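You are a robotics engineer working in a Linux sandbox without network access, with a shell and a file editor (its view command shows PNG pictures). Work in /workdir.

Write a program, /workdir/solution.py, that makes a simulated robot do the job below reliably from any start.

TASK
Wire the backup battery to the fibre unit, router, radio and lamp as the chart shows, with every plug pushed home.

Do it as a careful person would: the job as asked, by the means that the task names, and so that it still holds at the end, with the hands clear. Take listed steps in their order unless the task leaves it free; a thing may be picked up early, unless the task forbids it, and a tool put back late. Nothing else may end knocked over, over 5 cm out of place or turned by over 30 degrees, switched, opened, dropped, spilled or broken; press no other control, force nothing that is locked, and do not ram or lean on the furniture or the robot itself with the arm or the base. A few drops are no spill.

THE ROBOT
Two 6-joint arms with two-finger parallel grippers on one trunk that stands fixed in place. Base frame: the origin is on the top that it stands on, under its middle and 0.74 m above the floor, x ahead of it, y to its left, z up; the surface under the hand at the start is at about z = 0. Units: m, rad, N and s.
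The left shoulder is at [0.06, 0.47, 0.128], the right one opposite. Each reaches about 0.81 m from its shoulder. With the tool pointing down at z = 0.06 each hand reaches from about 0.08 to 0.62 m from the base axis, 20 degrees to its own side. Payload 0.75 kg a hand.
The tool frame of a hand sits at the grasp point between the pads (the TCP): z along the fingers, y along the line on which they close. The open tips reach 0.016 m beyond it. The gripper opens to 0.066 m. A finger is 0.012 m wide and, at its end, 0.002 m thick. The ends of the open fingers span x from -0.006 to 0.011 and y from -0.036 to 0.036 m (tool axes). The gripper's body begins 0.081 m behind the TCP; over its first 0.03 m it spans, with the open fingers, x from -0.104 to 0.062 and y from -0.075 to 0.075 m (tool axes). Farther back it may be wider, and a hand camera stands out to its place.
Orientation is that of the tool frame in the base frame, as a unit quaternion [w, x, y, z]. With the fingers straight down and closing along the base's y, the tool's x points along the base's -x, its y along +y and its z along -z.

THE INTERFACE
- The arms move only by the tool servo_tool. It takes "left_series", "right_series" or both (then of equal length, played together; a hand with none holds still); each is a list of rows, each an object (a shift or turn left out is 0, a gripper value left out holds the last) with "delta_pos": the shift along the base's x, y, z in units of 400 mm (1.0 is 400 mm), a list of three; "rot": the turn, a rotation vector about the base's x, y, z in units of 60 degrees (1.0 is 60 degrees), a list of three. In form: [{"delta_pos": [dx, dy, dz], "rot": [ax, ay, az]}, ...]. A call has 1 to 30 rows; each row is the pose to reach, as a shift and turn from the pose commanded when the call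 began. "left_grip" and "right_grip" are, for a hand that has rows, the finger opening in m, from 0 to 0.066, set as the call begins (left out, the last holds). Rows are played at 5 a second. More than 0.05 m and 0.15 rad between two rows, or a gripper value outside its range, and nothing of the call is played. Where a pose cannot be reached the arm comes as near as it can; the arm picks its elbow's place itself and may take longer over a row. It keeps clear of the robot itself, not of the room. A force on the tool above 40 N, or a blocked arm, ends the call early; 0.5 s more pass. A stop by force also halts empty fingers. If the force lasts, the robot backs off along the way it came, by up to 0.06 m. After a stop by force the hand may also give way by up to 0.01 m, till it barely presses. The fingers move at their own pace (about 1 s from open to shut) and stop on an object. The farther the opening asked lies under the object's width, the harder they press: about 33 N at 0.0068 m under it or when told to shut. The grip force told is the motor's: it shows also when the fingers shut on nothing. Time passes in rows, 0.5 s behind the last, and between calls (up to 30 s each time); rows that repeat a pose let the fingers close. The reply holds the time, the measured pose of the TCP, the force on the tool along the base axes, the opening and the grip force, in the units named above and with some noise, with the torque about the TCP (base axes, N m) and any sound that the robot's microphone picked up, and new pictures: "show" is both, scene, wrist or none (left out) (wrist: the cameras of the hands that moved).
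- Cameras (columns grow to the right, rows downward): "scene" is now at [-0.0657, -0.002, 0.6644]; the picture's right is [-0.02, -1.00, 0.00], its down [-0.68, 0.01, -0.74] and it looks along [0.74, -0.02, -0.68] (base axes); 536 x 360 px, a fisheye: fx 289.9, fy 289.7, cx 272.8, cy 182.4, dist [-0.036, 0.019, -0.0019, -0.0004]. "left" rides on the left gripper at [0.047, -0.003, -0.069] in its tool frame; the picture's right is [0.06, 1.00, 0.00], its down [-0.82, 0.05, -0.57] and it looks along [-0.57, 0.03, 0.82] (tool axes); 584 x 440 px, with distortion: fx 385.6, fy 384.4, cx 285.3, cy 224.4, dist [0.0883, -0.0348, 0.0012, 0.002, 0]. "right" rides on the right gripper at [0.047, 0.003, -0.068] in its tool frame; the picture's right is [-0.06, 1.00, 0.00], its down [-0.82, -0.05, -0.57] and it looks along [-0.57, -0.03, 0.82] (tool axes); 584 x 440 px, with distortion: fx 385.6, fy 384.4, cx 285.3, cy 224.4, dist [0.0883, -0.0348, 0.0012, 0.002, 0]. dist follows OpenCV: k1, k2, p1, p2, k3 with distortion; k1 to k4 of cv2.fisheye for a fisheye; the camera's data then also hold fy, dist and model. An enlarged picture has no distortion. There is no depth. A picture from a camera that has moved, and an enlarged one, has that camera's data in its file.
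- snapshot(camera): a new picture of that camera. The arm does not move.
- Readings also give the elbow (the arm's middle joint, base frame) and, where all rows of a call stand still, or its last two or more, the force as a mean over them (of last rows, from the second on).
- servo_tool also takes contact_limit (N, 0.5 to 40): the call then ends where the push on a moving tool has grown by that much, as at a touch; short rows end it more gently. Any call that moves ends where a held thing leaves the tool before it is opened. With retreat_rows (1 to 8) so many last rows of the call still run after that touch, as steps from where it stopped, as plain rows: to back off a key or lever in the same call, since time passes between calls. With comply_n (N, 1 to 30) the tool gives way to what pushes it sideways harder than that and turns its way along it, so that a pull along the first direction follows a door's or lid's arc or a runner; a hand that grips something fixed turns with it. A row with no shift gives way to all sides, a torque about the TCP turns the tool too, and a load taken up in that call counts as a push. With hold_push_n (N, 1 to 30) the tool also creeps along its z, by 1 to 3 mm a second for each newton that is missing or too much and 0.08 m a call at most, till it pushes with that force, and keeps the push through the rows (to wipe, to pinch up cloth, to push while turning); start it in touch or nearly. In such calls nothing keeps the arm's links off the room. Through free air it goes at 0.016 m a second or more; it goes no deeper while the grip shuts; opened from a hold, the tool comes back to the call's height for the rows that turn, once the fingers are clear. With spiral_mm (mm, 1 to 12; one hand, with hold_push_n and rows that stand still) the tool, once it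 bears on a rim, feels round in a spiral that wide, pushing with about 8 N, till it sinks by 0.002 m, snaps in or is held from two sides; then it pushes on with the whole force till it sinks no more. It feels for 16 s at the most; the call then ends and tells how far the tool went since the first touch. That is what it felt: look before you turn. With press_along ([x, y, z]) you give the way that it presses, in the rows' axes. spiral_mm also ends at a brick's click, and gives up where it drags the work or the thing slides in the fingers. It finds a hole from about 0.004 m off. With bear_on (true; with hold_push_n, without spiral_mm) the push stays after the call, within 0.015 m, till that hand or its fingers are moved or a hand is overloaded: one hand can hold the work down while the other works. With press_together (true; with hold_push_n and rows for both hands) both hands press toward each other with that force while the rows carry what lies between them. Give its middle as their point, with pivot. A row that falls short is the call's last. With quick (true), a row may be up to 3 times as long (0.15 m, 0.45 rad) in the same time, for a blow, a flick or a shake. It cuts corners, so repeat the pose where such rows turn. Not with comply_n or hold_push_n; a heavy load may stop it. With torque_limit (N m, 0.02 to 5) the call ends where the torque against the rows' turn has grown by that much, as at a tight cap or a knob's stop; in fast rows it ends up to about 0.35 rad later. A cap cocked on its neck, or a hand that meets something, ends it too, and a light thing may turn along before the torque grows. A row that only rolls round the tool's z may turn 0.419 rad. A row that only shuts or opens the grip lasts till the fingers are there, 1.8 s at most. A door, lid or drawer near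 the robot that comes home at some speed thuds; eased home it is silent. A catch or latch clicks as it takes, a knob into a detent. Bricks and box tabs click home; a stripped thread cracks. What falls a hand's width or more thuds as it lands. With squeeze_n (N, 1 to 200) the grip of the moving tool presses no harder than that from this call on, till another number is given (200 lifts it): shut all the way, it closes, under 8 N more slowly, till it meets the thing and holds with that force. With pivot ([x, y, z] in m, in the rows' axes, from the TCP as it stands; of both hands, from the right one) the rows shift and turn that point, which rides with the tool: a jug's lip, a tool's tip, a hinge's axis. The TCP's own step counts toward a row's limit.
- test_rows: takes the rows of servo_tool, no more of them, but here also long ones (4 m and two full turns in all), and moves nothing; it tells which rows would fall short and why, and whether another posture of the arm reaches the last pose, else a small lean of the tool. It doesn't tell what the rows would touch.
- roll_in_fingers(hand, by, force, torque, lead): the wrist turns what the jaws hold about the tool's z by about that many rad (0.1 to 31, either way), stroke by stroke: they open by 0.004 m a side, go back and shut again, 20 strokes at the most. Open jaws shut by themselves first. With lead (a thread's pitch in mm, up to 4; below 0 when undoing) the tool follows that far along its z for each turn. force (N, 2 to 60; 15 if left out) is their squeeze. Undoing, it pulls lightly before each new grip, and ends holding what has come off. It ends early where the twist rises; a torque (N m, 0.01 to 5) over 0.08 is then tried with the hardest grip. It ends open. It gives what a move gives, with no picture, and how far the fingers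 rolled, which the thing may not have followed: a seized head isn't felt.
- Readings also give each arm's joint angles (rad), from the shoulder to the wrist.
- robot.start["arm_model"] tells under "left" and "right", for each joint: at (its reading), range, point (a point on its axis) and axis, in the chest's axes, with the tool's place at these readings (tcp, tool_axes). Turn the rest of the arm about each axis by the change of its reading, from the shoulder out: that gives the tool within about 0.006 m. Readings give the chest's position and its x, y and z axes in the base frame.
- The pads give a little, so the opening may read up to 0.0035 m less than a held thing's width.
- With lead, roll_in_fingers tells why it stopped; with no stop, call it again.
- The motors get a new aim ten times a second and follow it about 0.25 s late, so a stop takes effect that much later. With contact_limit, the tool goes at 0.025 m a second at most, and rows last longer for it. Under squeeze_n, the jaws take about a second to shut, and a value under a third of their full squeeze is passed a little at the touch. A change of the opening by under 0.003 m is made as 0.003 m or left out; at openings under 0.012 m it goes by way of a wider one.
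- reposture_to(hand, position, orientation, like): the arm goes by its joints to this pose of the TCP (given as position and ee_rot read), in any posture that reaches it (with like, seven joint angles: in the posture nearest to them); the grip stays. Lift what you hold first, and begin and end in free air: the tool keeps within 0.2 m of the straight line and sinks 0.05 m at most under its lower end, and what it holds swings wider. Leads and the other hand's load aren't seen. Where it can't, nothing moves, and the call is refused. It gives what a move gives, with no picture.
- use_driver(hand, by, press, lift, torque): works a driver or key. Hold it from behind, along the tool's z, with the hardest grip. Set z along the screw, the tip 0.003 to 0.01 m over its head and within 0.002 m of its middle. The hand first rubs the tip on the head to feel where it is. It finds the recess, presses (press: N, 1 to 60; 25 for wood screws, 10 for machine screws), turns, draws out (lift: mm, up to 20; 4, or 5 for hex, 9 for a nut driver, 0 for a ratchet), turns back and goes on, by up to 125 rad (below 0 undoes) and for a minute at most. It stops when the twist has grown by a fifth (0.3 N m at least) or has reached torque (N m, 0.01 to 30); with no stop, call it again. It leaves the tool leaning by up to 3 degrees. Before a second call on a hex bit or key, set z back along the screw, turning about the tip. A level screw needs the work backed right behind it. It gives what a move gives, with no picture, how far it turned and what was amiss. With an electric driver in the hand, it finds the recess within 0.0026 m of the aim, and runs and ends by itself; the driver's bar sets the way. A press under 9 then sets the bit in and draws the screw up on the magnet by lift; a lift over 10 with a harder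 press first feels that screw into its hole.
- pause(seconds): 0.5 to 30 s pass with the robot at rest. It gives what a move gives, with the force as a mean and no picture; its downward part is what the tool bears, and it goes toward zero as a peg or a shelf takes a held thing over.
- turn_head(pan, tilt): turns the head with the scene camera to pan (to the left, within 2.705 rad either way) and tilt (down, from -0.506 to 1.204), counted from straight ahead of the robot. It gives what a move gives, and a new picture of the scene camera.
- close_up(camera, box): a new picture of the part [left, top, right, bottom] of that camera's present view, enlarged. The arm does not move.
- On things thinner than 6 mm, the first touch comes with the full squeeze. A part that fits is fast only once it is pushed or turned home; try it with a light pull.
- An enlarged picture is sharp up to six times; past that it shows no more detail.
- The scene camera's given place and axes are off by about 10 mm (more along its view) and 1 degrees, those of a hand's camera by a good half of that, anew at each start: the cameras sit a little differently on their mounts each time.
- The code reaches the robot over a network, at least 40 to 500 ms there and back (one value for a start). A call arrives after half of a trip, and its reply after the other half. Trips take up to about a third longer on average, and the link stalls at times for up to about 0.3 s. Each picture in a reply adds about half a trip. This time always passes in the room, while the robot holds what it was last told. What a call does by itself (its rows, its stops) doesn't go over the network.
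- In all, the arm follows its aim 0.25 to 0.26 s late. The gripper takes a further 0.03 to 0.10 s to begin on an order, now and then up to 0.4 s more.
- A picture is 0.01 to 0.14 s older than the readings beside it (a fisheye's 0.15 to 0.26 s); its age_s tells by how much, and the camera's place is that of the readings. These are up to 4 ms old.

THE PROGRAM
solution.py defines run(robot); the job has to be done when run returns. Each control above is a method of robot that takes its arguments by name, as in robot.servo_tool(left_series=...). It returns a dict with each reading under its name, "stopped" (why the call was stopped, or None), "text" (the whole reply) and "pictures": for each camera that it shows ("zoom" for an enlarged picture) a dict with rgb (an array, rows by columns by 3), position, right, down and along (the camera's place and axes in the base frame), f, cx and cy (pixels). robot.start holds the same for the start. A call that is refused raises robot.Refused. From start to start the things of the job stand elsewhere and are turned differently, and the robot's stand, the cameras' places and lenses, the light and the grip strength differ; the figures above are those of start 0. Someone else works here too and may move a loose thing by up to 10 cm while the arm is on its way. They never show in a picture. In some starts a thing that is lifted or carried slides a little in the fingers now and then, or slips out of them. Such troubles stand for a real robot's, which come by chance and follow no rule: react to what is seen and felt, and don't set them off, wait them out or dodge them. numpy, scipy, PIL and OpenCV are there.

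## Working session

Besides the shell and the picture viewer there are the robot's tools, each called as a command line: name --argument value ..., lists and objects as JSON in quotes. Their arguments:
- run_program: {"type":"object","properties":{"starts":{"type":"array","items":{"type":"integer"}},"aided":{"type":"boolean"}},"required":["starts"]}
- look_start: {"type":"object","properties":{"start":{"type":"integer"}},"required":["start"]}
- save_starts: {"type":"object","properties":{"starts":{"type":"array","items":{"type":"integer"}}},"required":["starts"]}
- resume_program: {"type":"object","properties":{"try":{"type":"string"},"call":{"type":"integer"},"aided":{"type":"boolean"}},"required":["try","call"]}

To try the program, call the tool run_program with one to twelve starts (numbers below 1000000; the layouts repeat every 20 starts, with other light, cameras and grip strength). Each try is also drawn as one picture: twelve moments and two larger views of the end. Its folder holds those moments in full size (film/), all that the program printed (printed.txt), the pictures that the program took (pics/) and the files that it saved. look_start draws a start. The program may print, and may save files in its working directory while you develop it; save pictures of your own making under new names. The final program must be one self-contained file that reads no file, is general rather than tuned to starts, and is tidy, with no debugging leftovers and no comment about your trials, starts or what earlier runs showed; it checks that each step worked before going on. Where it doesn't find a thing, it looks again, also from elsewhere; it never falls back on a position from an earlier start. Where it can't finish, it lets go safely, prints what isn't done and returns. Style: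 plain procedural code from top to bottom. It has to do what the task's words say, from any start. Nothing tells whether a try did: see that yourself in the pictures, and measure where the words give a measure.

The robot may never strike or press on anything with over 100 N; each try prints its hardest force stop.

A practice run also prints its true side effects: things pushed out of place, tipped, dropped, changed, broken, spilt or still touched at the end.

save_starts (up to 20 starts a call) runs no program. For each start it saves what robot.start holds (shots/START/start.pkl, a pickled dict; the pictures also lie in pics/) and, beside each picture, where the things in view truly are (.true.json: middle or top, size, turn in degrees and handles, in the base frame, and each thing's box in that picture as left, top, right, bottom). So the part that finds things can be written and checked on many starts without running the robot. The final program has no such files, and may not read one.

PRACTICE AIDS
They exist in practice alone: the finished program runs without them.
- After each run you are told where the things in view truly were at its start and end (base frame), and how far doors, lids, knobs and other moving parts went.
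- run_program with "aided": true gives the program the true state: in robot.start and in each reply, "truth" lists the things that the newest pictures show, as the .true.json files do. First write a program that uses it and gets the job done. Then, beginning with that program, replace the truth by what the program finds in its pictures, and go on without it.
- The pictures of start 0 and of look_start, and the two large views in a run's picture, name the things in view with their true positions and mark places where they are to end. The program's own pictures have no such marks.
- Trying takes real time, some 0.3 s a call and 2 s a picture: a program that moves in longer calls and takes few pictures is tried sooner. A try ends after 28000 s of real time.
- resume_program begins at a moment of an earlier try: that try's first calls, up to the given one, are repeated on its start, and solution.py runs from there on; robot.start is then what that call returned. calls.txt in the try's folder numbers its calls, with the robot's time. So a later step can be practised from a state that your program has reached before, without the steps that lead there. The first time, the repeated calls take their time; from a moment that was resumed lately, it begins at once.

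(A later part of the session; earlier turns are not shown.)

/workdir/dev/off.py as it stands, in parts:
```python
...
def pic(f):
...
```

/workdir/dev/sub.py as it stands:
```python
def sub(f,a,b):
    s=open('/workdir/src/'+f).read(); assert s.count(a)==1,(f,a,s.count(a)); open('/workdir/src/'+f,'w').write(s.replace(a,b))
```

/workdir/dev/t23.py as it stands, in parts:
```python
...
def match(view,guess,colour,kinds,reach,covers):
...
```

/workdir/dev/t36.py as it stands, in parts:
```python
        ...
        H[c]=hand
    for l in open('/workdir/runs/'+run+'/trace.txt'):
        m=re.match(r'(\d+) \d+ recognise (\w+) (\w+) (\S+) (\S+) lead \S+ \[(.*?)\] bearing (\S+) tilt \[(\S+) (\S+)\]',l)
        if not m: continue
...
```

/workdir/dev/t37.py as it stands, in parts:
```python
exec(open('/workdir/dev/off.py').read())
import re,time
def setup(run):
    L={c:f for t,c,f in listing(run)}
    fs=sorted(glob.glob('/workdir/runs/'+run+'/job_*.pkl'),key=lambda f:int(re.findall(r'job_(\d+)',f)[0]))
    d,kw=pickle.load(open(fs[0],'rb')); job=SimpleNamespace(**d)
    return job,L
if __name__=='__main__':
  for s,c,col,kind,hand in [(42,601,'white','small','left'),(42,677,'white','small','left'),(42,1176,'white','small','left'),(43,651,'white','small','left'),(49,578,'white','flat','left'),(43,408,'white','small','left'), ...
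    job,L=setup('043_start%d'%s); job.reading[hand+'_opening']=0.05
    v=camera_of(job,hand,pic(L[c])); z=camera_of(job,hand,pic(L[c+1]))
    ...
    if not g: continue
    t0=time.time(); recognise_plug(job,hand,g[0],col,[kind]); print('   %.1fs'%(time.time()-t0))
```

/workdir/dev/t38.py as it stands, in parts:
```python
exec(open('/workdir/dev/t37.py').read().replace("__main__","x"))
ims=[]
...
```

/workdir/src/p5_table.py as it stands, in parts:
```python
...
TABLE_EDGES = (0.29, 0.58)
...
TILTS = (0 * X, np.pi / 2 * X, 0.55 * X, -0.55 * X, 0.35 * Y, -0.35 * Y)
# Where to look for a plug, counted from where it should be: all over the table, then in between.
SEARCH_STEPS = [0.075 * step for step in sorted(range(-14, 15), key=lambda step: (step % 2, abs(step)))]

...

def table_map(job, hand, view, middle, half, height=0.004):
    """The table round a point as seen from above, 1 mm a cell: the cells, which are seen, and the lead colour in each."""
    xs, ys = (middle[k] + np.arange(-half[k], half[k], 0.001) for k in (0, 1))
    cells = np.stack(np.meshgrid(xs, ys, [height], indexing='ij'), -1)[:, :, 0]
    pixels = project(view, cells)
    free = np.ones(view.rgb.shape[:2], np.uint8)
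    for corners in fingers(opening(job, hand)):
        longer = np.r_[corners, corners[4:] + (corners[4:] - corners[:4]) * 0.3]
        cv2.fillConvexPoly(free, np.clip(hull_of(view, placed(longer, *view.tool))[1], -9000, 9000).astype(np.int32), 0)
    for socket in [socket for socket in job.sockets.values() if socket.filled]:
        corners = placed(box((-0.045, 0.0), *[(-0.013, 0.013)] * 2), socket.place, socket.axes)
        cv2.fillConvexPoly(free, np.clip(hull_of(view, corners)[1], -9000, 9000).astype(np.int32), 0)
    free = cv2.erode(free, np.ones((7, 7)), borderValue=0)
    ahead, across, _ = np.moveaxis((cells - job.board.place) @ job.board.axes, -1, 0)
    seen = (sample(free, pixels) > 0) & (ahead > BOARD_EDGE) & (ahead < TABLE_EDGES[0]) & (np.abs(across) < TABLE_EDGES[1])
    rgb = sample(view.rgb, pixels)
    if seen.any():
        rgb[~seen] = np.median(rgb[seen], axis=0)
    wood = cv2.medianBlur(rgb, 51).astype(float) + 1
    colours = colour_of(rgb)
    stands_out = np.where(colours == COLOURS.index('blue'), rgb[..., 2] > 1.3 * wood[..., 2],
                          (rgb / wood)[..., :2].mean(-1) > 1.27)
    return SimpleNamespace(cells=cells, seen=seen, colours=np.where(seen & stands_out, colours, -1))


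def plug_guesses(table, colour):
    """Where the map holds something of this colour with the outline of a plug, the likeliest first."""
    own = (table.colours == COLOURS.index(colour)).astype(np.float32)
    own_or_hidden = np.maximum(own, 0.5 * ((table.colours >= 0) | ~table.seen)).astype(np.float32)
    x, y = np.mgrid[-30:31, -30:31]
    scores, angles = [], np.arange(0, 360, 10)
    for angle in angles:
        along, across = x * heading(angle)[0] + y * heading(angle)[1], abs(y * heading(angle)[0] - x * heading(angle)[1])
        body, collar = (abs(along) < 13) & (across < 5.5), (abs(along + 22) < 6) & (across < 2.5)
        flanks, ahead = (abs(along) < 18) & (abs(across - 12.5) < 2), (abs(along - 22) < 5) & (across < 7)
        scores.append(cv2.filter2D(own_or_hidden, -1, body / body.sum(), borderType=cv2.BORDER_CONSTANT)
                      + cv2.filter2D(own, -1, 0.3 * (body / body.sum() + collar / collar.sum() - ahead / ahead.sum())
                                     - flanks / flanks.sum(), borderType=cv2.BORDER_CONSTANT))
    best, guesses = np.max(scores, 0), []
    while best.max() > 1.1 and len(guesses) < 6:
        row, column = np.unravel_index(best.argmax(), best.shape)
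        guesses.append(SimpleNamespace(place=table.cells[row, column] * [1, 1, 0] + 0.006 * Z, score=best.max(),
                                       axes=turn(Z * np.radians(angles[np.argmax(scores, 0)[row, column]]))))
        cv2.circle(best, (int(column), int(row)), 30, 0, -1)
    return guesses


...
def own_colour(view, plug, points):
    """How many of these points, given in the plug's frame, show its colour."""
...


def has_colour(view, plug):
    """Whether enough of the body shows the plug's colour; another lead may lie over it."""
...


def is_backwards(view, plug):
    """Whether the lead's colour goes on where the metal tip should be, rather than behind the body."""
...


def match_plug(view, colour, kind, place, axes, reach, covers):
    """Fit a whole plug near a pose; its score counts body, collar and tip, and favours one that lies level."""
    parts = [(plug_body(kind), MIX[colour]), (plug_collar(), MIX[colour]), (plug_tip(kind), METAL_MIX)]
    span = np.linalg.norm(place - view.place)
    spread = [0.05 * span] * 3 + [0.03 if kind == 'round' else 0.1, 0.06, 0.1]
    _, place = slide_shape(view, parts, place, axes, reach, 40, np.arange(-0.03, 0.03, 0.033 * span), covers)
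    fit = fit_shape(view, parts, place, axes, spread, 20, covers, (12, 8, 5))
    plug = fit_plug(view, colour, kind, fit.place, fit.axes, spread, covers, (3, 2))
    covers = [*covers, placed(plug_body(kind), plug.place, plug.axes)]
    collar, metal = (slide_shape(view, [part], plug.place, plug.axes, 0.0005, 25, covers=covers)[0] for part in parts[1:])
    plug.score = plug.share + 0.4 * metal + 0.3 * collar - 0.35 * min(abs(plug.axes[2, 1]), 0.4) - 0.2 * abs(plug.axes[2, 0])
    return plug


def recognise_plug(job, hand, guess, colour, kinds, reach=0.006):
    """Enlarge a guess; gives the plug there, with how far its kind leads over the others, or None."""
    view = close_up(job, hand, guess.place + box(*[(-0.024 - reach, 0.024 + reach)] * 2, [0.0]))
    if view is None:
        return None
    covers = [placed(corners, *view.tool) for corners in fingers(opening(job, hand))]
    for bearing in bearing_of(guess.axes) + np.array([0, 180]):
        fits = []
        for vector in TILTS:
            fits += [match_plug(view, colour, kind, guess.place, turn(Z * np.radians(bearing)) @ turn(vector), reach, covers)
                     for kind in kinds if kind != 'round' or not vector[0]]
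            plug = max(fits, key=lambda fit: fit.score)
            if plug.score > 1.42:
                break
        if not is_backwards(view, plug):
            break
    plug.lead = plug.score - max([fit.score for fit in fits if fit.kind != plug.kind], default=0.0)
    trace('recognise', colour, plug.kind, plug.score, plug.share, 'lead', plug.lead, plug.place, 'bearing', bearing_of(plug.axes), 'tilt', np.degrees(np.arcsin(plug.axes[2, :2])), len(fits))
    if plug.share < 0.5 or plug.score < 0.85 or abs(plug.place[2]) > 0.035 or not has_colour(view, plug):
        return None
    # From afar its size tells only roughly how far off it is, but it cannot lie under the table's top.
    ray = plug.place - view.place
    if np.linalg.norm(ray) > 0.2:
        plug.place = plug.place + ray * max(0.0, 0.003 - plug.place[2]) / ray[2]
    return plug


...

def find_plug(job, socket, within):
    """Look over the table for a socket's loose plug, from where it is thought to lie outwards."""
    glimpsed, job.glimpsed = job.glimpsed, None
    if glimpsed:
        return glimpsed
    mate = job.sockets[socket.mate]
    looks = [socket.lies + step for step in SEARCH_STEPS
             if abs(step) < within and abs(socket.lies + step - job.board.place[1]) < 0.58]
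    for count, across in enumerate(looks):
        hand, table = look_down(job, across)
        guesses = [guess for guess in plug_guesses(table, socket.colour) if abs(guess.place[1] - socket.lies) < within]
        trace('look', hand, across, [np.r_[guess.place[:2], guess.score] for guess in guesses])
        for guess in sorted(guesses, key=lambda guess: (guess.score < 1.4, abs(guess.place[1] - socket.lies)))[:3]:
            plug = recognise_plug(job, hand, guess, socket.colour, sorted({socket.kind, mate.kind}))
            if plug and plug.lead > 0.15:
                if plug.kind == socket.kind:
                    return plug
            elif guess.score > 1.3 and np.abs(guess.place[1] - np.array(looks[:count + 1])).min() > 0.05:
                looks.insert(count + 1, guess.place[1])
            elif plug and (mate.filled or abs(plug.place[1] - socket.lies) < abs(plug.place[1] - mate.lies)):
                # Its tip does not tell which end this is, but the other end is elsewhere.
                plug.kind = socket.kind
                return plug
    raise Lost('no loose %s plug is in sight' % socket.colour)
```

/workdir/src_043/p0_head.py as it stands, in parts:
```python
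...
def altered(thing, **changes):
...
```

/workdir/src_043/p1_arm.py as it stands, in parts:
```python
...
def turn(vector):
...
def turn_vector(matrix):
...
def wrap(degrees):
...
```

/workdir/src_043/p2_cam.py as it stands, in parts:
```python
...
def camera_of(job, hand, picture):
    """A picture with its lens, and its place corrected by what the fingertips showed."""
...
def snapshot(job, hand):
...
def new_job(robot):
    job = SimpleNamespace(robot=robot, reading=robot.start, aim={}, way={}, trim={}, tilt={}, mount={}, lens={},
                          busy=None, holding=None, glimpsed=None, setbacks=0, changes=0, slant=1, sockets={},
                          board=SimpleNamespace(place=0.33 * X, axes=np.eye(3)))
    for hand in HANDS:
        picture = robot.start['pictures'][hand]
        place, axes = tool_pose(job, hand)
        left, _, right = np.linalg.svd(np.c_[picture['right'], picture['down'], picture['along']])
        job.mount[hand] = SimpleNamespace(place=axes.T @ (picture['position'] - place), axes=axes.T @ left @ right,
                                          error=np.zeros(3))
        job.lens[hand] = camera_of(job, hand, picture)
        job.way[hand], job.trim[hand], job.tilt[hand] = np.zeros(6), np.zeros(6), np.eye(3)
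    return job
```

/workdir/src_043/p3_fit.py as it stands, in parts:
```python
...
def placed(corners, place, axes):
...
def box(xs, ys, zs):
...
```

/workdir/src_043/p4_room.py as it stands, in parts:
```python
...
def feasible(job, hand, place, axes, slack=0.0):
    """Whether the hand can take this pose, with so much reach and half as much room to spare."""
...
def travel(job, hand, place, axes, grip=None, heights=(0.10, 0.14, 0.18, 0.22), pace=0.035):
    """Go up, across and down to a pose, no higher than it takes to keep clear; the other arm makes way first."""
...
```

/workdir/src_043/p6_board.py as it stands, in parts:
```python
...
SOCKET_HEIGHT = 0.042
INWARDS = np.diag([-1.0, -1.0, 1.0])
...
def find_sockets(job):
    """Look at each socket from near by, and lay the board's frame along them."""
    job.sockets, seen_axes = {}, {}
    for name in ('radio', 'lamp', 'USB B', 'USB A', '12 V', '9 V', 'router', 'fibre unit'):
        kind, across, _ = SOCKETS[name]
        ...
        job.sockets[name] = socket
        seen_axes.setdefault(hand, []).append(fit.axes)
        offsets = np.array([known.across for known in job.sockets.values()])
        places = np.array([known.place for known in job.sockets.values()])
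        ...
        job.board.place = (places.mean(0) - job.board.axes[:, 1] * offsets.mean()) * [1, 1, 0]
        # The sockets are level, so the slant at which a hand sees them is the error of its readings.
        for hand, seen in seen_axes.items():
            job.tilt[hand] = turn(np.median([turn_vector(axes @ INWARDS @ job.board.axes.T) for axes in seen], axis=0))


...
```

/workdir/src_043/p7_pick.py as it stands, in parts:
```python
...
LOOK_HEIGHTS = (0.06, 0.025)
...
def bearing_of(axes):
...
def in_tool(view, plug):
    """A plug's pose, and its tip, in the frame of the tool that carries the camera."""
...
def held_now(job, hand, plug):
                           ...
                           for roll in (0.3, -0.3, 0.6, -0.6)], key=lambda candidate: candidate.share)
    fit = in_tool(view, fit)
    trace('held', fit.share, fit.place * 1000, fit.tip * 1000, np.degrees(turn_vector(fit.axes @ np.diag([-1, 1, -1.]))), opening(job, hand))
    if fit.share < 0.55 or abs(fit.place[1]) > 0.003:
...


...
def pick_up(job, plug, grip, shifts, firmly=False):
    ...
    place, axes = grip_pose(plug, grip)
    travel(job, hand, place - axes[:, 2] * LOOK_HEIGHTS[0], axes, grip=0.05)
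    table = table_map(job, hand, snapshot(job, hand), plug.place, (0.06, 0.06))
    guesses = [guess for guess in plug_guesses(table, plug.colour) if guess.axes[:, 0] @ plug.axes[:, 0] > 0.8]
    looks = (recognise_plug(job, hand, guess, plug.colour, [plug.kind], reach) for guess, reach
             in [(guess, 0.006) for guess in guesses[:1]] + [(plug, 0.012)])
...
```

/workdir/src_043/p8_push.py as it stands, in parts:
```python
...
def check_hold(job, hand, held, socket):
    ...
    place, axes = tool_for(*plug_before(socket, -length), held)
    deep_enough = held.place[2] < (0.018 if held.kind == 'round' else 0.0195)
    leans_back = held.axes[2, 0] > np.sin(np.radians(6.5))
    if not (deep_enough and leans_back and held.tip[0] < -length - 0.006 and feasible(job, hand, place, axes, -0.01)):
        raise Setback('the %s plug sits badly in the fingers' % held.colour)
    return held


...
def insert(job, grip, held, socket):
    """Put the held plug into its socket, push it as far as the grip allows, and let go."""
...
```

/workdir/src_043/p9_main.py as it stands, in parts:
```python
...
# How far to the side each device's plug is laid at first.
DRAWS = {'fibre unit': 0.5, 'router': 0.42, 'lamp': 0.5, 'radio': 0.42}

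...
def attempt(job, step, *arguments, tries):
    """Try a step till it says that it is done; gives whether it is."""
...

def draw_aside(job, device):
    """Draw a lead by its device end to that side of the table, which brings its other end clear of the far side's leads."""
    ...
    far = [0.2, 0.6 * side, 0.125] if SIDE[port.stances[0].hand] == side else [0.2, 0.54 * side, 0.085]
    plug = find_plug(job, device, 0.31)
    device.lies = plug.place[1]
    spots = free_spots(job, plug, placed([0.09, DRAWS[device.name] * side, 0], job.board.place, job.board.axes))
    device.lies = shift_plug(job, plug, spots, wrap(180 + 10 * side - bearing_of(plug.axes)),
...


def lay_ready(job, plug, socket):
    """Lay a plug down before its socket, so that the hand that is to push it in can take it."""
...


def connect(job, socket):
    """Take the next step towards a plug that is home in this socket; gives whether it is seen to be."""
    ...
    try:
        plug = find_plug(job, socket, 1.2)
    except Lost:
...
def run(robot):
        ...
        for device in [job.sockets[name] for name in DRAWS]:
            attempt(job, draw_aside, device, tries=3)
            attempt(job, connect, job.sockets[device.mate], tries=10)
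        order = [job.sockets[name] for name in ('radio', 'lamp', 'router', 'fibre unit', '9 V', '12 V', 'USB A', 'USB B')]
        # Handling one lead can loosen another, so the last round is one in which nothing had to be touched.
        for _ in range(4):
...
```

```bash
cd /workdir && python3 - <<'E'
import sys; sys.path.insert(0,'/workdir/dev')
from sub import sub
sub('p2_cam.py',"tilt={}, mount={}, lens={},","tilt={}, level={}, mount={}, lens={},")
sub('p6_board.py',"""        seen_axes.setdefault(hand, []).append(fit.axes)
""","""        fits.setdefault(hand, []).append(fit)
""")
sub('p6_board.py',"job.sockets, seen_axes = {}, {}","job.sockets, fits = {}, {}")
sub('p6_board.py',"""        # The sockets are level, so the slant at which a hand sees them is the error of its readings.
        for hand, seen in seen_axes.items():
            job.tilt[hand] = turn(np.median([turn_vector(axes @ INWARDS @ job.board.axes.T) for axes in seen], axis=0))
""","""        # The sockets are level and of one height, so the slant and height at which a hand sees them tell its errors.
        for hand, seen in fits.items():
            job.tilt[hand] = turn(np.median([turn_vector(fit.axes @ INWARDS @ job.board.axes.T) for fit in seen], axis=0))
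            job.level[hand] = np.median([fit.place[2] for fit in seen]) - SOCKET_HEIGHT
""")
sub('p5_table.py',"def table_map(job, hand, view, middle, half, height=0.004):","def table_map(job, hand, view, middle, half, level=0.0):")
sub('p5_table.py',"np.meshgrid(xs, ys, [height], indexing='ij')","np.meshgrid(xs, ys, [level + 0.005], indexing='ij')")
sub('p5_table.py',"place=table.cells[row, column] * [1, 1, 0] + 0.006 * Z, score","place=table.cells[row, column], score")
sub('p5_table.py',"np.arange(-0.03, 0.03, 0.033 * span), covers)","np.linspace(-1, 1, 9) * (0.01 + 0.07 * span), covers)")
sub('p5_table.py',"    if plug.share < 0.5 or plug.score < 0.85 or abs(plug.place[2]) > 0.035 or not has_colour(view, plug):",
"    clear = plug.share > 0.9 or (plug.share > 0.5 and plug.score > 0.85)\n    if not clear or abs(plug.place[2] - guess.place[2]) > 0.035 or not has_colour(view, plug):")
sub('p7_pick.py',"""    travel(job, hand, place - axes[:, 2] * LOOK_HEIGHTS[0], axes, grip=0.05)
    table = table_map(job, hand, snapshot(job, hand), plug.place, (0.06, 0.06))
    guesses = [guess for guess in plug_guesses(table, plug.colour) if guess.axes[:, 0] @ plug.axes[:, 0] > 0.8]
""","""    travel(job, hand, place + axes @ [0.0 if grip.facing else 0.012, 0, -LOOK_HEIGHTS[0]], axes, grip=0.05)
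    table = table_map(job, hand, snapshot(job, hand), plug.place, (0.06, 0.06), job.level[hand] if grip.facing else 0.0)
    guesses = [altered(guess, axes=plug.axes) for guess in plug_guesses(table, plug.colour)
               if abs(guess.axes[:, 0] @ plug.axes[:, 0]) > 0.8]
""")
E
cat > dev/t39.py <<'E'
exec(open('/workdir/dev/t37.py').read().replace("__main__","x"))
# replay of all first near looks
out=[]
def trace(*a): out.append(a)
res=[]
for s in range(40,50):
    if s==44: continue
    run='043_start%d'%s; job,L=setup(run); T=open('/workdir/runs/'+run+'/trace.txt').read().split('\n')
    S={'left':[],'right':[]}
    for l in T:
        m=re.match(r'\d+ \d+ socket (.*?) [\d.]+ \[(.*?)\]',l)
        if m: p=np.array(m[2].split(),float); S['left' if p[1]>0.03 else 'right'].append(p[2]-0.042)
    rec={int(l.split()[0]):l for l in T if ' recognise ' in l}; looks={int(l.split()[0]) for l in T if ' look ' in l}
    prev=None
    for c in sorted(rec):
        m=re.match(r'(\d+) \d+ recognise (\w+) (\w+) (\S+) (\S+) lead \S+ \[(.*?)\] bearing (\S+)',rec[c])
        if c-1 in L and c-1 not in looks and 'zoom' not in L[c-1] and prev:
            hand=L[c-1].split('_')[-1][:-4]; job.reading[hand+'_opening']=0.05
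            v=camera_of(job,hand,pic(L[c-1])); z=camera_of(job,hand,pic(L[c])); close_up=lambda *a:z
            pl=SimpleNamespace(place=np.array(prev[6].split(),float),axes=turn(Z*np.radians(float(prev[7]))))
            facing=v.tool[1][:,0]@pl.axes[:,0]<0
            t=table_map(job,hand,v,pl.place,(0.06,0.06),np.median(S[hand]) if facing else 0)
            g=[altered(x,axes=pl.axes) for x in plug_guesses(t,m[2]) if abs(x.axes[:,0]@pl.axes[:,0])>0.8]
            r=recognise_plug(job,hand,g[0],m[2],[m[3]]) if g else None
            new=(out[-1][3],out[-1][4]) if g else (0,0)
            res.append((s,c,m[2],m[3],float(m[5]),new[1],r is not None))
            if r is None or new[1]<float(m[5])-0.1 or new[1]>float(m[5])+0.1 or abs(wrap(bearing_of(r.axes)-float(m[7])))>30:
                print(s,c,m[2],m[3],'old %s %s b%s'%(m[4],m[5],m[7]),'new %.2f %.2f'%new, 'b%.0f'%bearing_of(r.axes) if r else None,'far b',prev[7],len(g))
        prev=m
print(len(res),np.mean([r[4] for r in res]),np.mean([r[5] for r in res]),np.mean([r[6] for r in res]))
E
python3 dev/t39.py 2>&1 | cut -c1-200
```

```text
40 160 blue round old 1.297 0.9817 b121.8 new 1.19 0.92 b-58 far b -59.12 1
40 178 blue round old 1.3 0.9873 b121.8 new 1.26 0.99 b-58 far b -58.19 1
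40 191 blue round old 1.296 0.9801 b121.8 new 1.19 0.93 b-58 far b -58.64 1
40 703 blue round old 1.334 0.9688 b-118.4 new 1.24 0.97 b62 far b 60.76 1
40 766 blue round old 1.262 0.9646 b-14.26 new 1.18 0.95 b166 far b 166.1 1
40 786 blue round old 1.257 0.9674 b-13.86 new 1.19 0.93 b166 far b 166.2 1
41 649 blue round old 0.8034 0.8333 b124.9 new 1.16 0.81 b-55 far b 126.2 2
41 668 blue round old 0.9761 0.6378 b124.2 new 1.15 0.59 None far b 126 1
41 946 white small old 1.011 0.5904 b-143.2 new 1.27 0.81 b-144 far b 34.38 1
41 1003 white small old 0.8477 0.7854 b-126.2 new 0.84 0.78 None far b -126.5 1
41 1048 white small old 0.9825 0.8703 b65.16 new 0.95 0.81 b-115 far b -115.3 1
41 1057 white small old 1.212 0.9841 b-115.2 new 0.99 0.75 b63 far b 65.16 1
41 1116 white small old 0.9643 0.8576 b65 new 0.94 0.80 b-115 far b -115.4 1
41 1125 white small old 1.206 0.9838 b-115.3 new 1.03 0.75 b63 far b 65 1
42 125 blue round old 1.052 0.85 b87.33 new 0.96 0.85 b-93 far b -93 1
42 143 blue round old 1.015 0.8446 b87.32 new 0.96 0.84 b-93 far b -92.67 1
42 158 blue round old 1.035 0.8521 b87.38 new 0.96 0.84 b-93 far b -93.65 1
42 173 blue round old 1.073 0.8862 b87.32 new 0.99 0.86 b-93 far b -91.97 1
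42 490 white flat old 1.063 0.7725 b-109.1 new 1.04 0.88 b-109 far b -110.9 1
42 602 white small old 0.7742 0.7044 b-149.1 new 1.26 0.99 b-147 far b -147.9 2
42 636 white small old 1.028 0.8706 b83.5 new 0.86 0.89 b-96 far b -97.8 2
42 678 white small old 0.692 0.7154 b-97.12 new 0.85 0.88 b-97 far b -98.03 2
42 712 white small old 0.8643 0.6976 b-91.52 new 0.85 0.88 b-90 far b -91.58 2
42 841 blue round old 1.145 0.8762 b15.31 new 1.10 0.99 b-165 far b -165.7 1
42 904 blue round old 1.174 0.856 b33.82 new 1.07 0.85 b-147 far b -148.4 1
42 1177 white small old 0.8409 0.7519 b-119.8 new 0.96 0.98 b-118 far b -119.1 2
42 1212 white small old 0.9276 0.7535 b-89.53 new 0.85 0.88 b-89 far b -90.33 2
43 347 white flat old 1.07 0.7585 b-114.3 new 1.34 0.98 b-114 far b -114.5 2
43 402 white small old 1.132 0.9142 b-56.93 new 1.13 0.90 b123 far b 121.8 1
43 408 white small old 0.4564 0.4235 b-56.28 new 0.99 0.87 b123 far b -56.93 2
43 584 white small old 1.038 0.7699 b-83.96 new 0.70 0.60 None far b -89.63 1
43 652 white small old 0.6631 0.5381 b70.44 new 1.00 0.92 b-106 far b -105.1 2
43 708 white small old 1.216 0.9885 b-102.2 new 1.22 0.86 b-102 far b -112.6 2
43 966 white small old 0.4985 0.359 b-92.91 new 1.21 0.87 b-97 far b -96.92 1
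43 983 white small old 1.184 0.857 b-96.87 new 0.78 0.71 None far b -108.4 1
45 211 blue round old 1.004 0.9102 b121 new 0.79 0.80 None far b 117.3 1
45 221 blue round old 1.408 0.9713 b-59.04 new 1.41 0.99 b121 far b 121 1
45 245 blue round old 1.41 0.9678 b-59.11 new 1.38 0.96 b121 far b 121 1
45 255 blue round old 1.202 0.9227 b-58.87 new 1.05 0.98 b121 far b -59.11 1
46 312 white flat old 1.146 0.7659 b-107.4 new 1.63 0.99 b-108 far b -107.6 2
46 538 blue round old 1.36 0.983 b47 new 1.21 0.94 b-133 far b -133.5 1
47 178 blue round old 1.202 0.8302 b42.49 new 1.11 0.91 b-137 far b -143.6 1
47 405 white flat old 0.9803 0.5915 b-97.95 new 1.22 0.84 b-98 far b -97.74 2
47 416 white flat old 1.191 0.8511 b-97.65 new 1.06 0.68 b-97 far b -97.95 2
47 490 white small old 1.154 0.9168 b-58.17 new 1.14 0.90 b122 far b 120.9 1
47 496 white small old 0.7348 0.5771 b121.9 new 0.91 0.93 b-58 far b -58.17 2
48 282 white small old 1.201 0.9496 b-74.01 new 1.18 0.92 b106 far b 105.7 1
49 80 yellow round old 1.407 0.9314 b116.7 new 1.32 0.90 b-63 far b -63.96 1
49 89 yellow round old 1.167 0.7306 b-63.33 new 1.18 0.88 b117 far b 116.7 1
49 256 blue round old 1.474 0.9715 b145 new 1.41 0.93 b-35 far b -34.49 1
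49 265 blue round old 1.439 0.9529 b144.9 new 1.68 0.99 b-35 far b 145 1
49 478 white flat old 0.5475 0.4065 b-105.7 new 1.12 0.73 b-92 far b -93.39 1
49 579 white flat old 0.6519 0.4716 b170.1 new 0.83 0.67 None far b 168.7 2
49 631 white flat old 0.635 0.3211 b-160.3 new 0.60 0.63 None far b -146.7 3
49 686 white flat old 1.028 0.7657 b170.2 new 0.72 0.50 None far b 171.5 2
275 0.9146163636363636 0.92445017855867 0.9709090909090909
```

```bash
cd /workdir && cat > dev/t40.py <<'E'
exec(open('/workdir/dev/t37.py').read().replace("__main__","x"))
R={}
for s in range(40,50):
    if s==44: continue
    run='043_start%d'%s; job,L=setup(run); T=open('/workdir/runs/'+run+'/trace.txt').read().split('\n')
    n=0
    for l in T:
        m=re.match(r"\d+ \d+ pick (\w+) (\w+) \{'hand': '(\w+)'",l)
        if m: col,kind,hand=m.groups(); n=0
        m=re.match(r'(\d+) \d+ held (\S+) \[(.*?)\] \[.*?\] \[(.*?)\]',l)
        if m and n<3:
            n+=1; c=int(m[1]); v=camera_of(job,hand,pic(L[c]))
            ax=turn(np.radians(np.array(m[4].split(),float)))@np.diag([-1,1,-1.])
            pl=SimpleNamespace(colour=col,kind=kind,place=placed(np.array(m[3].split(),float)/1000,*v.tool),axes=v.tool[1]@ax)
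            a=box(np.linspace(0.017, 0.028, 12), [0.0], [0.0])
            R.setdefault((col,kind,n),[]).append('%.1f'%(own_colour(v,pl,a)-own_colour(v,pl,-a))+('*' if s==43 and 405<c<550 else ''))
for k in sorted(R): print(k,' '.join(R[k]))
E
python3 dev/t40.py 2>&1 | cut -c1-200
```

```text
('blue', 'round', 1) -0.5 0.0 -0.4 -0.2 -0.4 0.0 -0.5 -0.4 -0.5 0.0 -0.4 0.0 -0.7 -0.4 -0.2 0.0 -0.3 0.0
('blue', 'round', 2) -0.5 -0.4 -0.4 -0.2 -0.4 -0.4 -0.5 -0.4 -0.5 -0.5 -0.4 -0.3 -0.4 -0.4 -0.4 -0.4 -0.3 -0.4
('blue', 'round', 3) -0.5 -0.4 -0.4 -0.2 -0.4 -0.4 -0.5 -0.4 -0.4 -0.4 -0.4 -0.3 -0.4 -0.4 -0.4 -0.4 -0.3 -0.4
('orange', 'flat', 1) 0.0 -0.7 -0.9 -0.9 -0.3 -0.8 -0.7 -1.0 -0.8 -1.0
('orange', 'flat', 2) -0.8 -0.7 -0.9 -0.9 -0.8 -0.8 -0.7 -0.8 -0.8 -0.7
('orange', 'flat', 3) -0.8 -0.7 -0.9 -0.9 -0.8 -0.8 -0.7 -0.8 -0.8 -0.7
('orange', 'round', 1) 0.0 -0.2 0.0 0.0 0.0 0.0 0.0 -0.4 -0.1
('orange', 'round', 2) -0.4 -0.3 -0.5 -0.5 -0.5 -0.3 -0.4 -0.4 -0.2
('orange', 'round', 3) -0.4 -0.3 -0.5 -0.5 -0.5 -0.3 -0.4 -0.4 -0.2
('white', 'flat', 1) 0.0 -0.4 0.0 -0.4 0.0 -0.3 0.0 0.0 0.5 -0.4
('white', 'flat', 2) 0.0 0.0 0.0 0.0 0.0 0.0 0.0 0.0 0.0 0.0
('white', 'flat', 3) 0.0 0.0 0.0 0.0 0.0 0.0 0.0 0.0 0.0 0.0
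('white', 'small', 1) -0.5 -0.5 -0.6 0.0 0.8* -0.6 -0.5 -0.4 -0.5 -0.6 -0.6
('white', 'small', 2) -0.5 -0.5 -0.5 -0.1 0.8* 0.0 -0.5 0.0 0.0 0.0 -0.6
('white', 'small', 3) -0.6 -0.5 -0.6 -0.6 0.8* -0.6 -0.5 -0.5 -0.5 -0.3 -0.3
('yellow', 'round', 1) 0.0 -0.5 0.1 0.1 0.2 0.2 0.2 -0.4 0.2 -0.5 0.1 0.6 -0.4 -0.4 -0.4 -0.3 -0.5 0.2
('yellow', 'round', 2) -0.5 -0.5 -0.2 -0.2 -0.4 -0.4 -0.4 -0.4 -0.4 -0.5 -0.5 -0.4 -0.4 -0.4 -0.4 -0.4 -0.4 -0.4
('yellow', 'round', 3) -0.5 -0.5 -0.2 -0.2 -0.4 -0.4 -0.4 -0.4 -0.4 -0.5 -0.5 -0.4 -0.4 -0.4 -0.4 -0.4 -0.4 -0.4
```

```bash
cd /workdir && python3 - <<'E'
import sys; sys.path.insert(0,'/workdir/dev')
from sub import sub
sub('p7_pick.py',"""    fit = in_tool(view, fit)
""","""    fit = in_tool(view, altered(fit, backwards=is_backwards(view, fit)))
""")
sub('p8_push.py',"""    deep_enough = held.place[2] < (0.018 if held.kind == 'round' else 0.0195)
    leans_back = held.axes[2, 0] > np.sin(np.radians(6.5))
    if not (deep_enough and leans_back and held.tip[0] < -length - 0.006 and feasible(job, hand, place, axes, -0.01)):""",
"""    deep_enough = held.place[2] < (0.018 if held.kind == 'round' else 0.0195)
    tip_ahead = held.tip[0] < -length - 0.006 and not held.backwards
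    leans_back = held.axes[2, 0] > np.sin(np.radians(6.5))
    if not (deep_enough and tip_ahead and leans_back and feasible(job, hand, place, axes, -0.01)):""")
sub('p5_table.py',"""# Where to look for a plug, counted from where it should be: all over the table, then in between.
SEARCH_STEPS = [0.075 * step for step in sorted(range(-14, 15), key=lambda step: (step % 2, abs(step)))]""",
"""# Where to look for a plug, counted from where it should be: outwards in long steps, and later in between.
SEARCH_STEPS = [0.075 * step for step in sorted(range(-14, 15), key=lambda step: abs(step) + 3.5 * (step % 2))]""")
sub('p5_table.py',"def find_plug(job, socket, within):","def find_plug(job, socket):")
sub('p5_table.py',"""    looks = [socket.lies + step for step in SEARCH_STEPS
             if abs(step) < within and abs(socket.lies + step - job.board.place[1]) < 0.58]""",
"""    looks = [socket.lies + step for step in SEARCH_STEPS if abs(socket.lies + step - job.board.place[1]) < TABLE_EDGES[1]]""")
sub('p5_table.py',"""        guesses = [guess for guess in plug_guesses(table, socket.colour) if abs(guess.place[1] - socket.lies) < within]
""","""        guesses = plug_guesses(table, socket.colour)
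""")
sub('p9_main.py',"find_plug(job, socket, 1.2)","find_plug(job, socket)")
s=open('/workdir/src/p9_main.py').read()
a=s.index('def draw_aside'); b=s.index('def lay_ready'); c=s.index('def connect')
draw=s[a:b].replace("""    plug = find_plug(job, device, 0.31)
    device.lies = plug.place[1]
""","""    plug = find_plug(job, device)
    device.lies = plug.place[1]
    if side * plug.place[1] < 0:
        lay_ready(job, plug, device)
        return False
""")
open('/workdir/src/p9_main.py','w').write(s[:a]+s[b:c]+draw+s[c:])
sub('p9_main.py',"""            attempt(job, draw_aside, device, tries=3)
            attempt(job, connect, job.sockets[device.mate], tries=10)
        order = [job.sockets[name] for name in ('radio', 'lamp', 'router', 'fibre unit', '9 V', '12 V', 'USB A', 'USB B')]
""","""            attempt(job, draw_aside, device, tries=5)
            attempt(job, connect, job.sockets[device.mate], tries=10)
            attempt(job, connect, device, tries=10)
        order = sorted(job.sockets.values(), key=lambda socket: socket.across)
""")
sub('p9_main.py',"DRAWS = {'fibre unit': 0.5, 'router': 0.42, 'lamp': 0.5, 'radio': 0.42}","DRAWS = {'lamp': 0.5, 'radio': 0.42, 'fibre unit': 0.5, 'router': 0.42}")
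E
dev/b.sh trace.py
```

```text
(no output)
```

run_program --starts '[60,61,62,63,64,65,66,67,68,69]' --aided true

```text
start 60: the program ran to its end; ended at 1704 s after 956 calls; force stops 1, the hardest at 40 N; side effects: none; picture: runs/044_start60/film.png
truly, at the start (base frame, m): yellow lead middle [0.447, -0.094, 0.003]; yellow round plug middle [0.478, 0.148, 0.006], turned 7.0 degrees; yellow round plug middle [0.386, -0.333, 0.006], turned 170.0 degrees; blue lead middle [0.4, -0.004, 0.004]; blue round plug middle [0.407, 0.242, 0.006], turned 3.0 degrees; blue round plug middle [0.424, -0.248, 0.006], turned -162.0 degrees; white lead middle [0.516, -0.017, 0.003]; white flat plug middle [0.485, -0.26, 0.005], turned 173.0 degrees; white small flat plug middle [0.548, 0.226, 0.005], turned -7.0 degrees; orange lead middle [0.457, 0.096, 0.003]; orange flat plug middle [0.377, -0.128, 0.005], turned 148.0 degrees; orange round plug middle [0.499, 0.335, 0.006], turned -14.0 degrees
truly, at the end (base frame, m): yellow lead middle [0.435, -0.219, 0.017]; yellow round plug middle [0.329, -0.095, 0.042], turned 90.0 degrees; yellow round plug middle [0.329, -0.37, 0.042], turned 90.0 degrees; blue lead middle [0.451, -0.118, 0.021]; blue round plug middle [0.329, -0.045, 0.042], turned 92.0 degrees; blue round plug middle [0.329, -0.225, 0.042], turned 88.0 degrees; white lead middle [0.446, 0.063, 0.018]; white flat plug middle [0.33, 0.004, 0.042], turned 88.0 degrees; white small flat plug middle [0.331, 0.179, 0.042], turned 88.0 degrees; orange lead middle [0.347, 0.236, 0.019]; orange flat plug middle [0.33, 0.055, 0.042], turned -90.0 degrees; orange round plug middle [0.329, 0.325, 0.042], turned 90.0 degrees
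Setback: the orange plug cannot be taken this way
Setback: the orange plug cannot be taken this way
Setback: the orange plug cannot be taken this way
Setback: the fingers missed the orange plug
All eight plugs are home.

start 61: the program ran to its end; ended at 1080 s after 719 calls; force stops 0; side effects: none; picture: runs/044_start61/film.png
truly, at the start (base frame, m): yellow lead middle [0.362, 0.115, 0.003]; yellow round plug middle [0.373, 0.361, 0.006], turned -2.0 degrees; yellow round plug middle [0.352, -0.13, 0.006], turned 178.0 degrees; blue lead middle [0.425, 0.135, 0.003]; blue round plug middle [0.391, -0.109, 0.006], turned 172.0 degrees; white lead middle [0.482, 0.179, 0.003]; white flat plug middle [0.423, -0.055, 0.005], turned 164.0 degrees; white small flat plug middle [0.516, 0.419, 0.005], turned -9.0 degrees; orange lead middle [0.442, -0.065, 0.004]; orange flat plug middle [0.477, -0.303, 0.005], turned -179.0 degrees; orange round plug middle [0.367, 0.168, 0.006], turned 20.0 degrees
truly, at the end (base frame, m): yellow lead middle [0.431, -0.159, 0.017]; yellow round plug middle [0.33, -0.045, 0.042], turned 90.0 degrees; blue lead middle [0.447, -0.11, 0.019]; white lead middle [0.443, 0.11, 0.019]; white flat plug middle [0.33, 0.054, 0.042], turned 89.0 degrees; white small flat plug middle [0.331, 0.23, 0.043], turned 90.0 degrees; orange lead middle [0.39, 0.195, 0.033]; orange flat plug middle [0.33, 0.104, 0.043], turned 88.0 degrees; orange round plug middle [0.329, 0.375, 0.042], turned 90.0 degrees
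Setback: the white plug cannot be taken this way
All eight plugs are home.

start 62: the program ran to its end; ended at 2682 s after 1531 calls; force stops 5, the hardest at 54 N; side effects: none; picture: runs/044_start62/film.png
truly, at the start (base frame, m): yellow lead middle [0.389, -0.006, 0.003]; yellow round plug middle [0.351, -0.249, 0.006], turned 171.0 degrees; blue lead middle [0.4, 0.02, 0.004]; blue round plug middle [0.356, 0.257, 0.006], turned 7.0 degrees; blue round plug middle [0.385, -0.208, 0.006], turned 152.0 degrees; white lead middle [0.56, -0.055, 0.003]; white flat plug middle [0.547, -0.301, 0.005], turned 177.0 degrees; white small flat plug middle [0.573, 0.189, 0.005], turned -3.0 degrees; orange lead middle [0.471, -0.139, 0.003]; orange flat plug middle [0.496, -0.379, 0.005], turned 180.0 degrees; orange round plug middle [0.478, 0.097, 0.006], turned -14.0 degrees
truly, at the end (base frame, m): yellow lead middle [0.434, -0.261, 0.019]; yellow round plug middle [0.329, -0.145, 0.042], turned 90.0 degrees; yellow round plug middle [0.329, -0.42, 0.042], turned 89.0 degrees; blue lead middle [0.446, -0.159, 0.024]; blue round plug middle [0.329, -0.095, 0.042], turned -89.0 degrees; blue round plug middle [0.329, -0.275, 0.042], turned -90.0 degrees; white lead middle [0.451, 0.026, 0.021]; white flat plug middle [0.331, -0.047, 0.043], turned 85.0 degrees; white small flat plug middle [0.331, 0.131, 0.042], turned 92.0 degrees; orange lead middle [0.429, 0.071, 0.023]; orange flat plug middle [0.496, -0.124, 0.01], turned 131.0 degrees; orange round plug middle [0.33, 0.275, 0.042], turned 90.0 degrees
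Setback: the orange plug sits badly in the fingers
Setback: the orange plug is no longer where it was
Setback: there is no room to tip the orange plug over
Setback: the orange plug cannot be taken this way
Setback: the left arm stopped: stopped in row 7 (left hand): the force on the tool passed its limit at 54 N (the readings are from after the stop); the commanded pose is now the measured one
Setback: there is no room to tip the orange plug over
Setback: the orange plug cannot be taken this way
Setback: there is no room to tip the orange plug over
Setback: there is no room to tip the orange plug over
Setback: there is no room to tip the orange plug over
Setback: the right arm stopped: stopped in row 17 (right hand): the arm was blocked (hand on something outside); the commanded pose is now the measured one
Setback: there is no room to tip the orange plug over
Setback: the orange plug is no longer where it was
Setback: the orange plug is no longer where it was
Setback: the orange plug is no longer where it was
Setback: the orange plug is no longer where it was
Setback: the orange plug is no longer where it was
Setback: the orange plug is no longer where it was
Setback: the orange plug is no longer where it was
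Setback: the orange plug is no longer where it was
Setback: the orange plug is no longer where it was
Setback: the orange plug is no longer where it was
Setback: the orange plug is no longer where it was
Setback: the orange plug is no longer where it was
Setback: the orange plug is no longer where it was
Setback: the orange plug is no longer where it was
Setback: the orange plug is no longer where it was
Setback: the orange plug is no longer where it was
Setback: the orange plug is no longer where it was
Setback: the orange plug is no longer where it was
Setback: the orange plug is no longer where it was
Setback: the orange plug is no longer where it was
Setback: the orange plug is no longer where it was
Setback: the orange plug is no longer where it was
Setback: the orange plug is no longer where it was
Setback: the orange plug is no longer where it was
Setback: the orange plug is no longer where it was
Not done: the plugs of fibre unit, router, 9 V, 12 V, USB A, USB B, radio, lamp

start 63: the program ran to its end; ended at 1149 s after 799 calls; force stops 3, the hardest at 40 N; side effects: none; picture: runs/044_start63/film.png
truly, at the start (base frame, m): yellow lead middle [0.427, -0.039, 0.003]; yellow round plug middle [0.381, 0.202, 0.006], turned 11.0 degrees; yellow round plug middle [0.477, -0.28, 0.007], turned -169.0 degrees; blue lead middle [0.526, 0.119, 0.003]; blue round plug middle [0.504, -0.124, 0.006], turned 172.0 degrees; white lead middle [0.49, -0.087, 0.002]; white flat plug middle [0.428, -0.321, 0.005], turned 163.0 degrees; white small flat plug middle [0.576, 0.135, 0.005], turned -22.0 degrees; orange lead middle [0.448, 0.103, 0.003]; orange flat plug middle [0.468, -0.141, 0.005], turned -175.0 degrees; orange round plug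 middle [0.427, 0.348, 0.006], turned 5.0 degrees
truly, at the end (base frame, m): yellow lead middle [0.429, -0.162, 0.021]; yellow round plug middle [0.329, -0.045, 0.042], turned -90.0 degrees; blue lead middle [0.454, -0.078, 0.019]; white lead middle [0.443, 0.107, 0.02]; white flat plug middle [0.33, 0.056, 0.043], turned 92.0 degrees; white small flat plug middle [0.331, 0.231, 0.042], turned 91.0 degrees; orange lead middle [0.431, 0.217, 0.017]; orange flat plug middle [0.33, 0.105, 0.042], turned 89.0 degrees; orange round plug middle [0.329, 0.375, 0.042], turned 90.0 degrees
Setback: the white plug cannot be taken this way
All eight plugs are home.

start 64: the program ran to its end; ended at 1103 s after 726 calls; force stops 0; side effects: none; picture: runs/044_start64/film.png
truly, at the start (base frame, m): yellow lead middle [0.344, 0.04, 0.004]; yellow round plug middle [0.351, 0.283, 0.006], turned -8.0 degrees; yellow round plug middle [0.315, -0.199, 0.006], turned 165.0 degrees; blue lead middle [0.494, 0.003, 0.003]; blue round plug middle [0.578, 0.229, 0.006], turned -31.0 degrees; blue round plug middle [0.458, -0.24, 0.006], turned 174.0 degrees; white lead middle [0.538, 0.033, 0.003]; white flat plug middle [0.523, -0.201, 0.005], turned 165.0 degrees; white small flat plug middle [0.531, 0.268, 0.005], turned -13.0 degrees; orange lead middle [0.336, 0.113, 0.003]; orange flat plug middle [0.378, -0.128, 0.006], turned -160.0 degrees; orange round plug middle [0.324, 0.356, 0.006], turned -4.0 degrees
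truly, at the end (base frame, m): yellow lead middle [0.384, -0.219, 0.018]; yellow round plug middle [0.279, -0.37, 0.042], turned 89.0 degrees; blue lead middle [0.4, -0.114, 0.021]; white lead middle [0.391, 0.051, 0.021]; white flat plug middle [0.28, 0.004, 0.042], turned 87.0 degrees; white small flat plug middle [0.281, 0.179, 0.042], turned 86.0 degrees; orange lead middle [0.369, 0.166, 0.016]; orange flat plug middle [0.28, 0.054, 0.042], turned 88.0 degrees; orange round plug middle [0.279, 0.325, 0.042], turned 91.0 degrees
Setback: the white plug cannot be taken this way
All eight plugs are home.

start 65: the program ran to its end; ended at 1885 s after 962 calls; force stops 7, the hardest at 40 N; side effects: none; picture: runs/044_start65/film.png
truly, at the start (base frame, m): yellow lead middle [0.406, -0.082, 0.003]; yellow round plug middle [0.427, 0.163, 0.006], turned -6.0 degrees; yellow round plug middle [0.379, -0.325, 0.006], turned 175.0 degrees; blue lead middle [0.394, -0.098, 0.003]; blue round plug middle [0.341, 0.13, 0.006], turned -3.0 degrees; blue round plug middle [0.44, -0.325, 0.006], turned 173.0 degrees; white lead middle [0.485, 0.011, 0.003]; white flat plug middle [0.498, -0.235, 0.005], turned -177.0 degrees; white small flat plug middle [0.471, 0.254, 0.005], turned 3.0 degrees; orange lead middle [0.36, 0.006, 0.003]; orange flat plug middle [0.332, -0.239, 0.005], turned 176.0 degrees; orange round plug middle [0.361, 0.251, 0.006], turned 10.0 degrees
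truly, at the end (base frame, m): yellow lead middle [0.442, -0.282, 0.019]; yellow round plug middle [0.33, -0.145, 0.042], turned 89.0 degrees; yellow round plug middle [0.329, -0.42, 0.042], turned 90.0 degrees; blue lead middle [0.453, -0.176, 0.02]; blue round plug middle [0.329, -0.095, 0.042], turned 90.0 degrees; white lead middle [0.443, 0.011, 0.02]; white flat plug middle [0.33, -0.046, 0.042], turned 86.0 degrees; white small flat plug middle [0.331, 0.13, 0.043], turned 91.0 degrees; orange lead middle [0.428, 0.116, 0.017]; orange flat plug middle [0.33, 0.006, 0.043], turned 92.0 degrees; orange round plug middle [0.329, 0.275, 0.042], turned 90.0 degrees
Setback: the fingers missed the orange plug
Setback: the yellow plug cannot be taken this way
All eight plugs are home.

start 66: the program ran to its end; ended at 1767 s after 1009 calls; force stops 3, the hardest at 40 N; side effects: none; picture: runs/044_start66/film.png
truly, at the start (base frame, m): yellow lead middle [0.392, -0.022, 0.003]; yellow round plug middle [0.417, 0.222, 0.007], turned -1.0 degrees; yellow round plug middle [0.364, -0.267, 0.006], turned 174.0 degrees; blue lead middle [0.468, -0.048, 0.003]; blue round plug middle [0.494, 0.196, 0.006], turned -6.0 degrees; blue round plug middle [0.442, -0.293, 0.006], turned 174.0 degrees; white lead middle [0.55, 0.086, 0.003]; white flat plug middle [0.565, -0.159, 0.005], turned -176.0 degrees; white small flat plug middle [0.536, 0.33, 0.005], turned 4.0 degrees; orange lead middle [0.414, 0.138, 0.003]; orange flat plug middle [0.444, -0.105, 0.005], turned -173.0 degrees; orange round plug middle [0.384, 0.382, 0.006], turned 7.0 degrees
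truly, at the end (base frame, m): yellow lead middle [0.434, -0.185, 0.016]; yellow round plug middle [0.33, -0.045, 0.042], turned 89.0 degrees; blue lead middle [0.454, -0.08, 0.019]; blue round plug middle [0.329, 0.005, 0.042], turned 90.0 degrees; blue round plug middle [0.329, -0.175, 0.042], turned 90.0 degrees; white lead middle [0.403, 0.165, 0.027]; white flat plug middle [0.33, 0.056, 0.042], turned 94.0 degrees; orange lead middle [0.42, 0.232, 0.017]; orange flat plug middle [0.33, 0.104, 0.042], turned -91.0 degrees; orange round plug middle [0.329, 0.375, 0.042], turned -89.0 degrees
Setback: the orange plug cannot be taken this way
Setback: the orange plug cannot be taken this way
Setback: the orange plug cannot be taken this way
Setback: the orange plug sits badly in the fingers
Setback: the yellow plug cannot be taken this way
All eight plugs are home.

start 67: the program ran to its end; ended at 1034 s after 696 calls; force stops 1, the hardest at 40 N; side effects: none; picture: runs/044_start67/film.png
truly, at the start (base frame, m): yellow lead middle [0.418, -0.036, 0.003]; yellow round plug middle [0.376, 0.206, 0.006], turned 13.0 degrees; yellow round plug middle [0.455, -0.279, 0.006], turned -171.0 degrees; blue lead middle [0.478, 0.002, 0.003]; blue round plug middle [0.387, 0.231, 0.006], turned 31.0 degrees; blue round plug middle [0.54, -0.235, 0.006], turned -166.0 degrees; white lead middle [0.562, 0.078, 0.003]; white flat plug middle [0.559, -0.167, 0.005], turned 179.0 degrees; white small flat plug middle [0.566, 0.322, 0.005], turned -1.0 degrees; orange lead middle [0.452, 0.184, 0.003]; orange flat plug middle [0.496, -0.058, 0.006], turned -169.0 degrees; orange round plug middle [0.405, 0.425, 0.006], turned 11.0 degrees
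truly, at the end (base frame, m): yellow lead middle [0.438, -0.169, 0.018]; yellow round plug middle [0.329, -0.045, 0.042], turned 90.0 degrees; blue lead middle [0.453, -0.074, 0.019]; blue round plug middle [0.329, 0.005, 0.042], turned 90.0 degrees; blue round plug middle [0.329, -0.175, 0.042], turned 90.0 degrees; white lead middle [0.44, 0.107, 0.02]; white flat plug middle [0.33, 0.054, 0.042], turned 88.0 degrees; white small flat plug middle [0.331, 0.23, 0.043], turned 92.0 degrees; orange lead middle [0.429, 0.216, 0.017]; orange flat plug middle [0.33, 0.104, 0.042], turned 88.0 degrees; orange round plug middle [0.329, 0.375, 0.042], turned 90.0 degrees
Setback: the socket of the fibre unit is not in sight
All eight plugs are home.

start 68: the program ran to its end; ended at 1928 s after 1066 calls; force stops 1, the hardest at 40 N; side effects: none; picture: runs/044_start68/film.png
truly, at the start (base frame, m): yellow lead middle [0.359, -0.054, 0.003]; yellow round plug middle [0.369, 0.192, 0.006], turned -2.0 degrees; yellow round plug middle [0.35, -0.3, 0.006], turned 178.0 degrees; blue lead middle [0.409, -0.092, 0.003]; blue round plug middle [0.426, 0.153, 0.006], turned -4.0 degrees; blue round plug middle [0.392, -0.337, 0.006], turned 176.0 degrees; white lead middle [0.488, -0.021, 0.003]; white flat plug middle [0.534, -0.261, 0.005], turned -168.0 degrees; white small flat plug middle [0.435, 0.216, 0.005], turned 8.0 degrees; orange lead middle [0.497, 0.161, 0.003]; orange flat plug middle [0.422, -0.06, 0.005], turned 155.0 degrees
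truly, at the end (base frame, m): yellow lead middle [0.437, -0.169, 0.016]; yellow round plug middle [0.33, -0.046, 0.043], turned 87.0 degrees; yellow round plug middle [0.33, -0.32, 0.041], turned 89.0 degrees; blue lead middle [0.454, -0.084, 0.02]; blue round plug middle [0.329, 0.005, 0.042], turned 91.0 degrees; blue round plug middle [0.329, -0.175, 0.042], turned 89.0 degrees; white lead middle [0.499, 0.25, 0.013]; white flat plug middle [0.472, 0.131, 0.006], turned 152.0 degrees; orange lead middle [0.44, 0.226, 0.021]; orange flat plug middle [0.33, 0.105, 0.042], turned 90.0 degrees; orange round plug middle [0.329, 0.375, 0.042], turned 90.0 degrees
Setback: the orange plug cannot be taken this way
Setback: no loose white plug is in sight
Setback: the blue plug cannot be taken this way
Setback: no loose white plug is in sight
Setback: no loose white plug is in sight
Setback: no loose white plug is in sight
Setback: no loose white plug is in sight
Not done: the plugs of USB A

start 69: the program ran to its end; ended at 1326 s after 871 calls; force stops 2, the hardest at 40 N; side effects: none; picture: runs/044_start69/film.png
truly, at the start (base frame, m): yellow lead middle [0.358, -0.08, 0.003]; yellow round plug middle [0.368, 0.166, 0.006], turned -2.0 degrees; yellow round plug middle [0.348, -0.325, 0.006], turned 178.0 degrees; blue lead middle [0.393, 0.135, 0.003]; blue round plug middle [0.35, -0.107, 0.006], turned 168.0 degrees; white lead middle [0.463, 0.078, 0.003]; white flat plug middle [0.574, -0.139, 0.005], turned -151.0 degrees; white small flat plug middle [0.393, 0.306, 0.006], turned 13.0 degrees; orange lead middle [0.464, -0.026, 0.003]; orange flat plug middle [0.493, -0.27, 0.005], turned -174.0 degrees; orange round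 plug middle [0.43, 0.217, 0.006], turned 12.0 degrees
truly, at the end (base frame, m): yellow lead middle [0.433, -0.168, 0.017]; yellow round plug middle [0.33, -0.045, 0.042], turned 90.0 degrees; blue lead middle [0.447, -0.058, 0.023]; blue round plug middle [0.329, 0.005, 0.042], turned -90.0 degrees; blue round plug middle [0.329, -0.175, 0.042], turned -90.0 degrees; white lead middle [0.454, 0.142, 0.019]; white flat plug middle [0.33, 0.055, 0.043], turned 90.0 degrees; orange lead middle [0.408, 0.19, 0.022]; orange flat plug middle [0.33, 0.105, 0.043], turned 89.0 degrees; orange round plug middle [0.33, 0.374, 0.042], turned 89.0 degrees
Setback: no loose white plug is in sight
Setback: the white plug sits badly in the fingers
Setback: the left arm stopped: stopped in row 15 (left hand): the force on the tool passed its limit at 40 N (the readings are from after the stop); the commanded pose is now the measured one
Setback: the white plug cannot be taken this way
All eight plugs are home.
```

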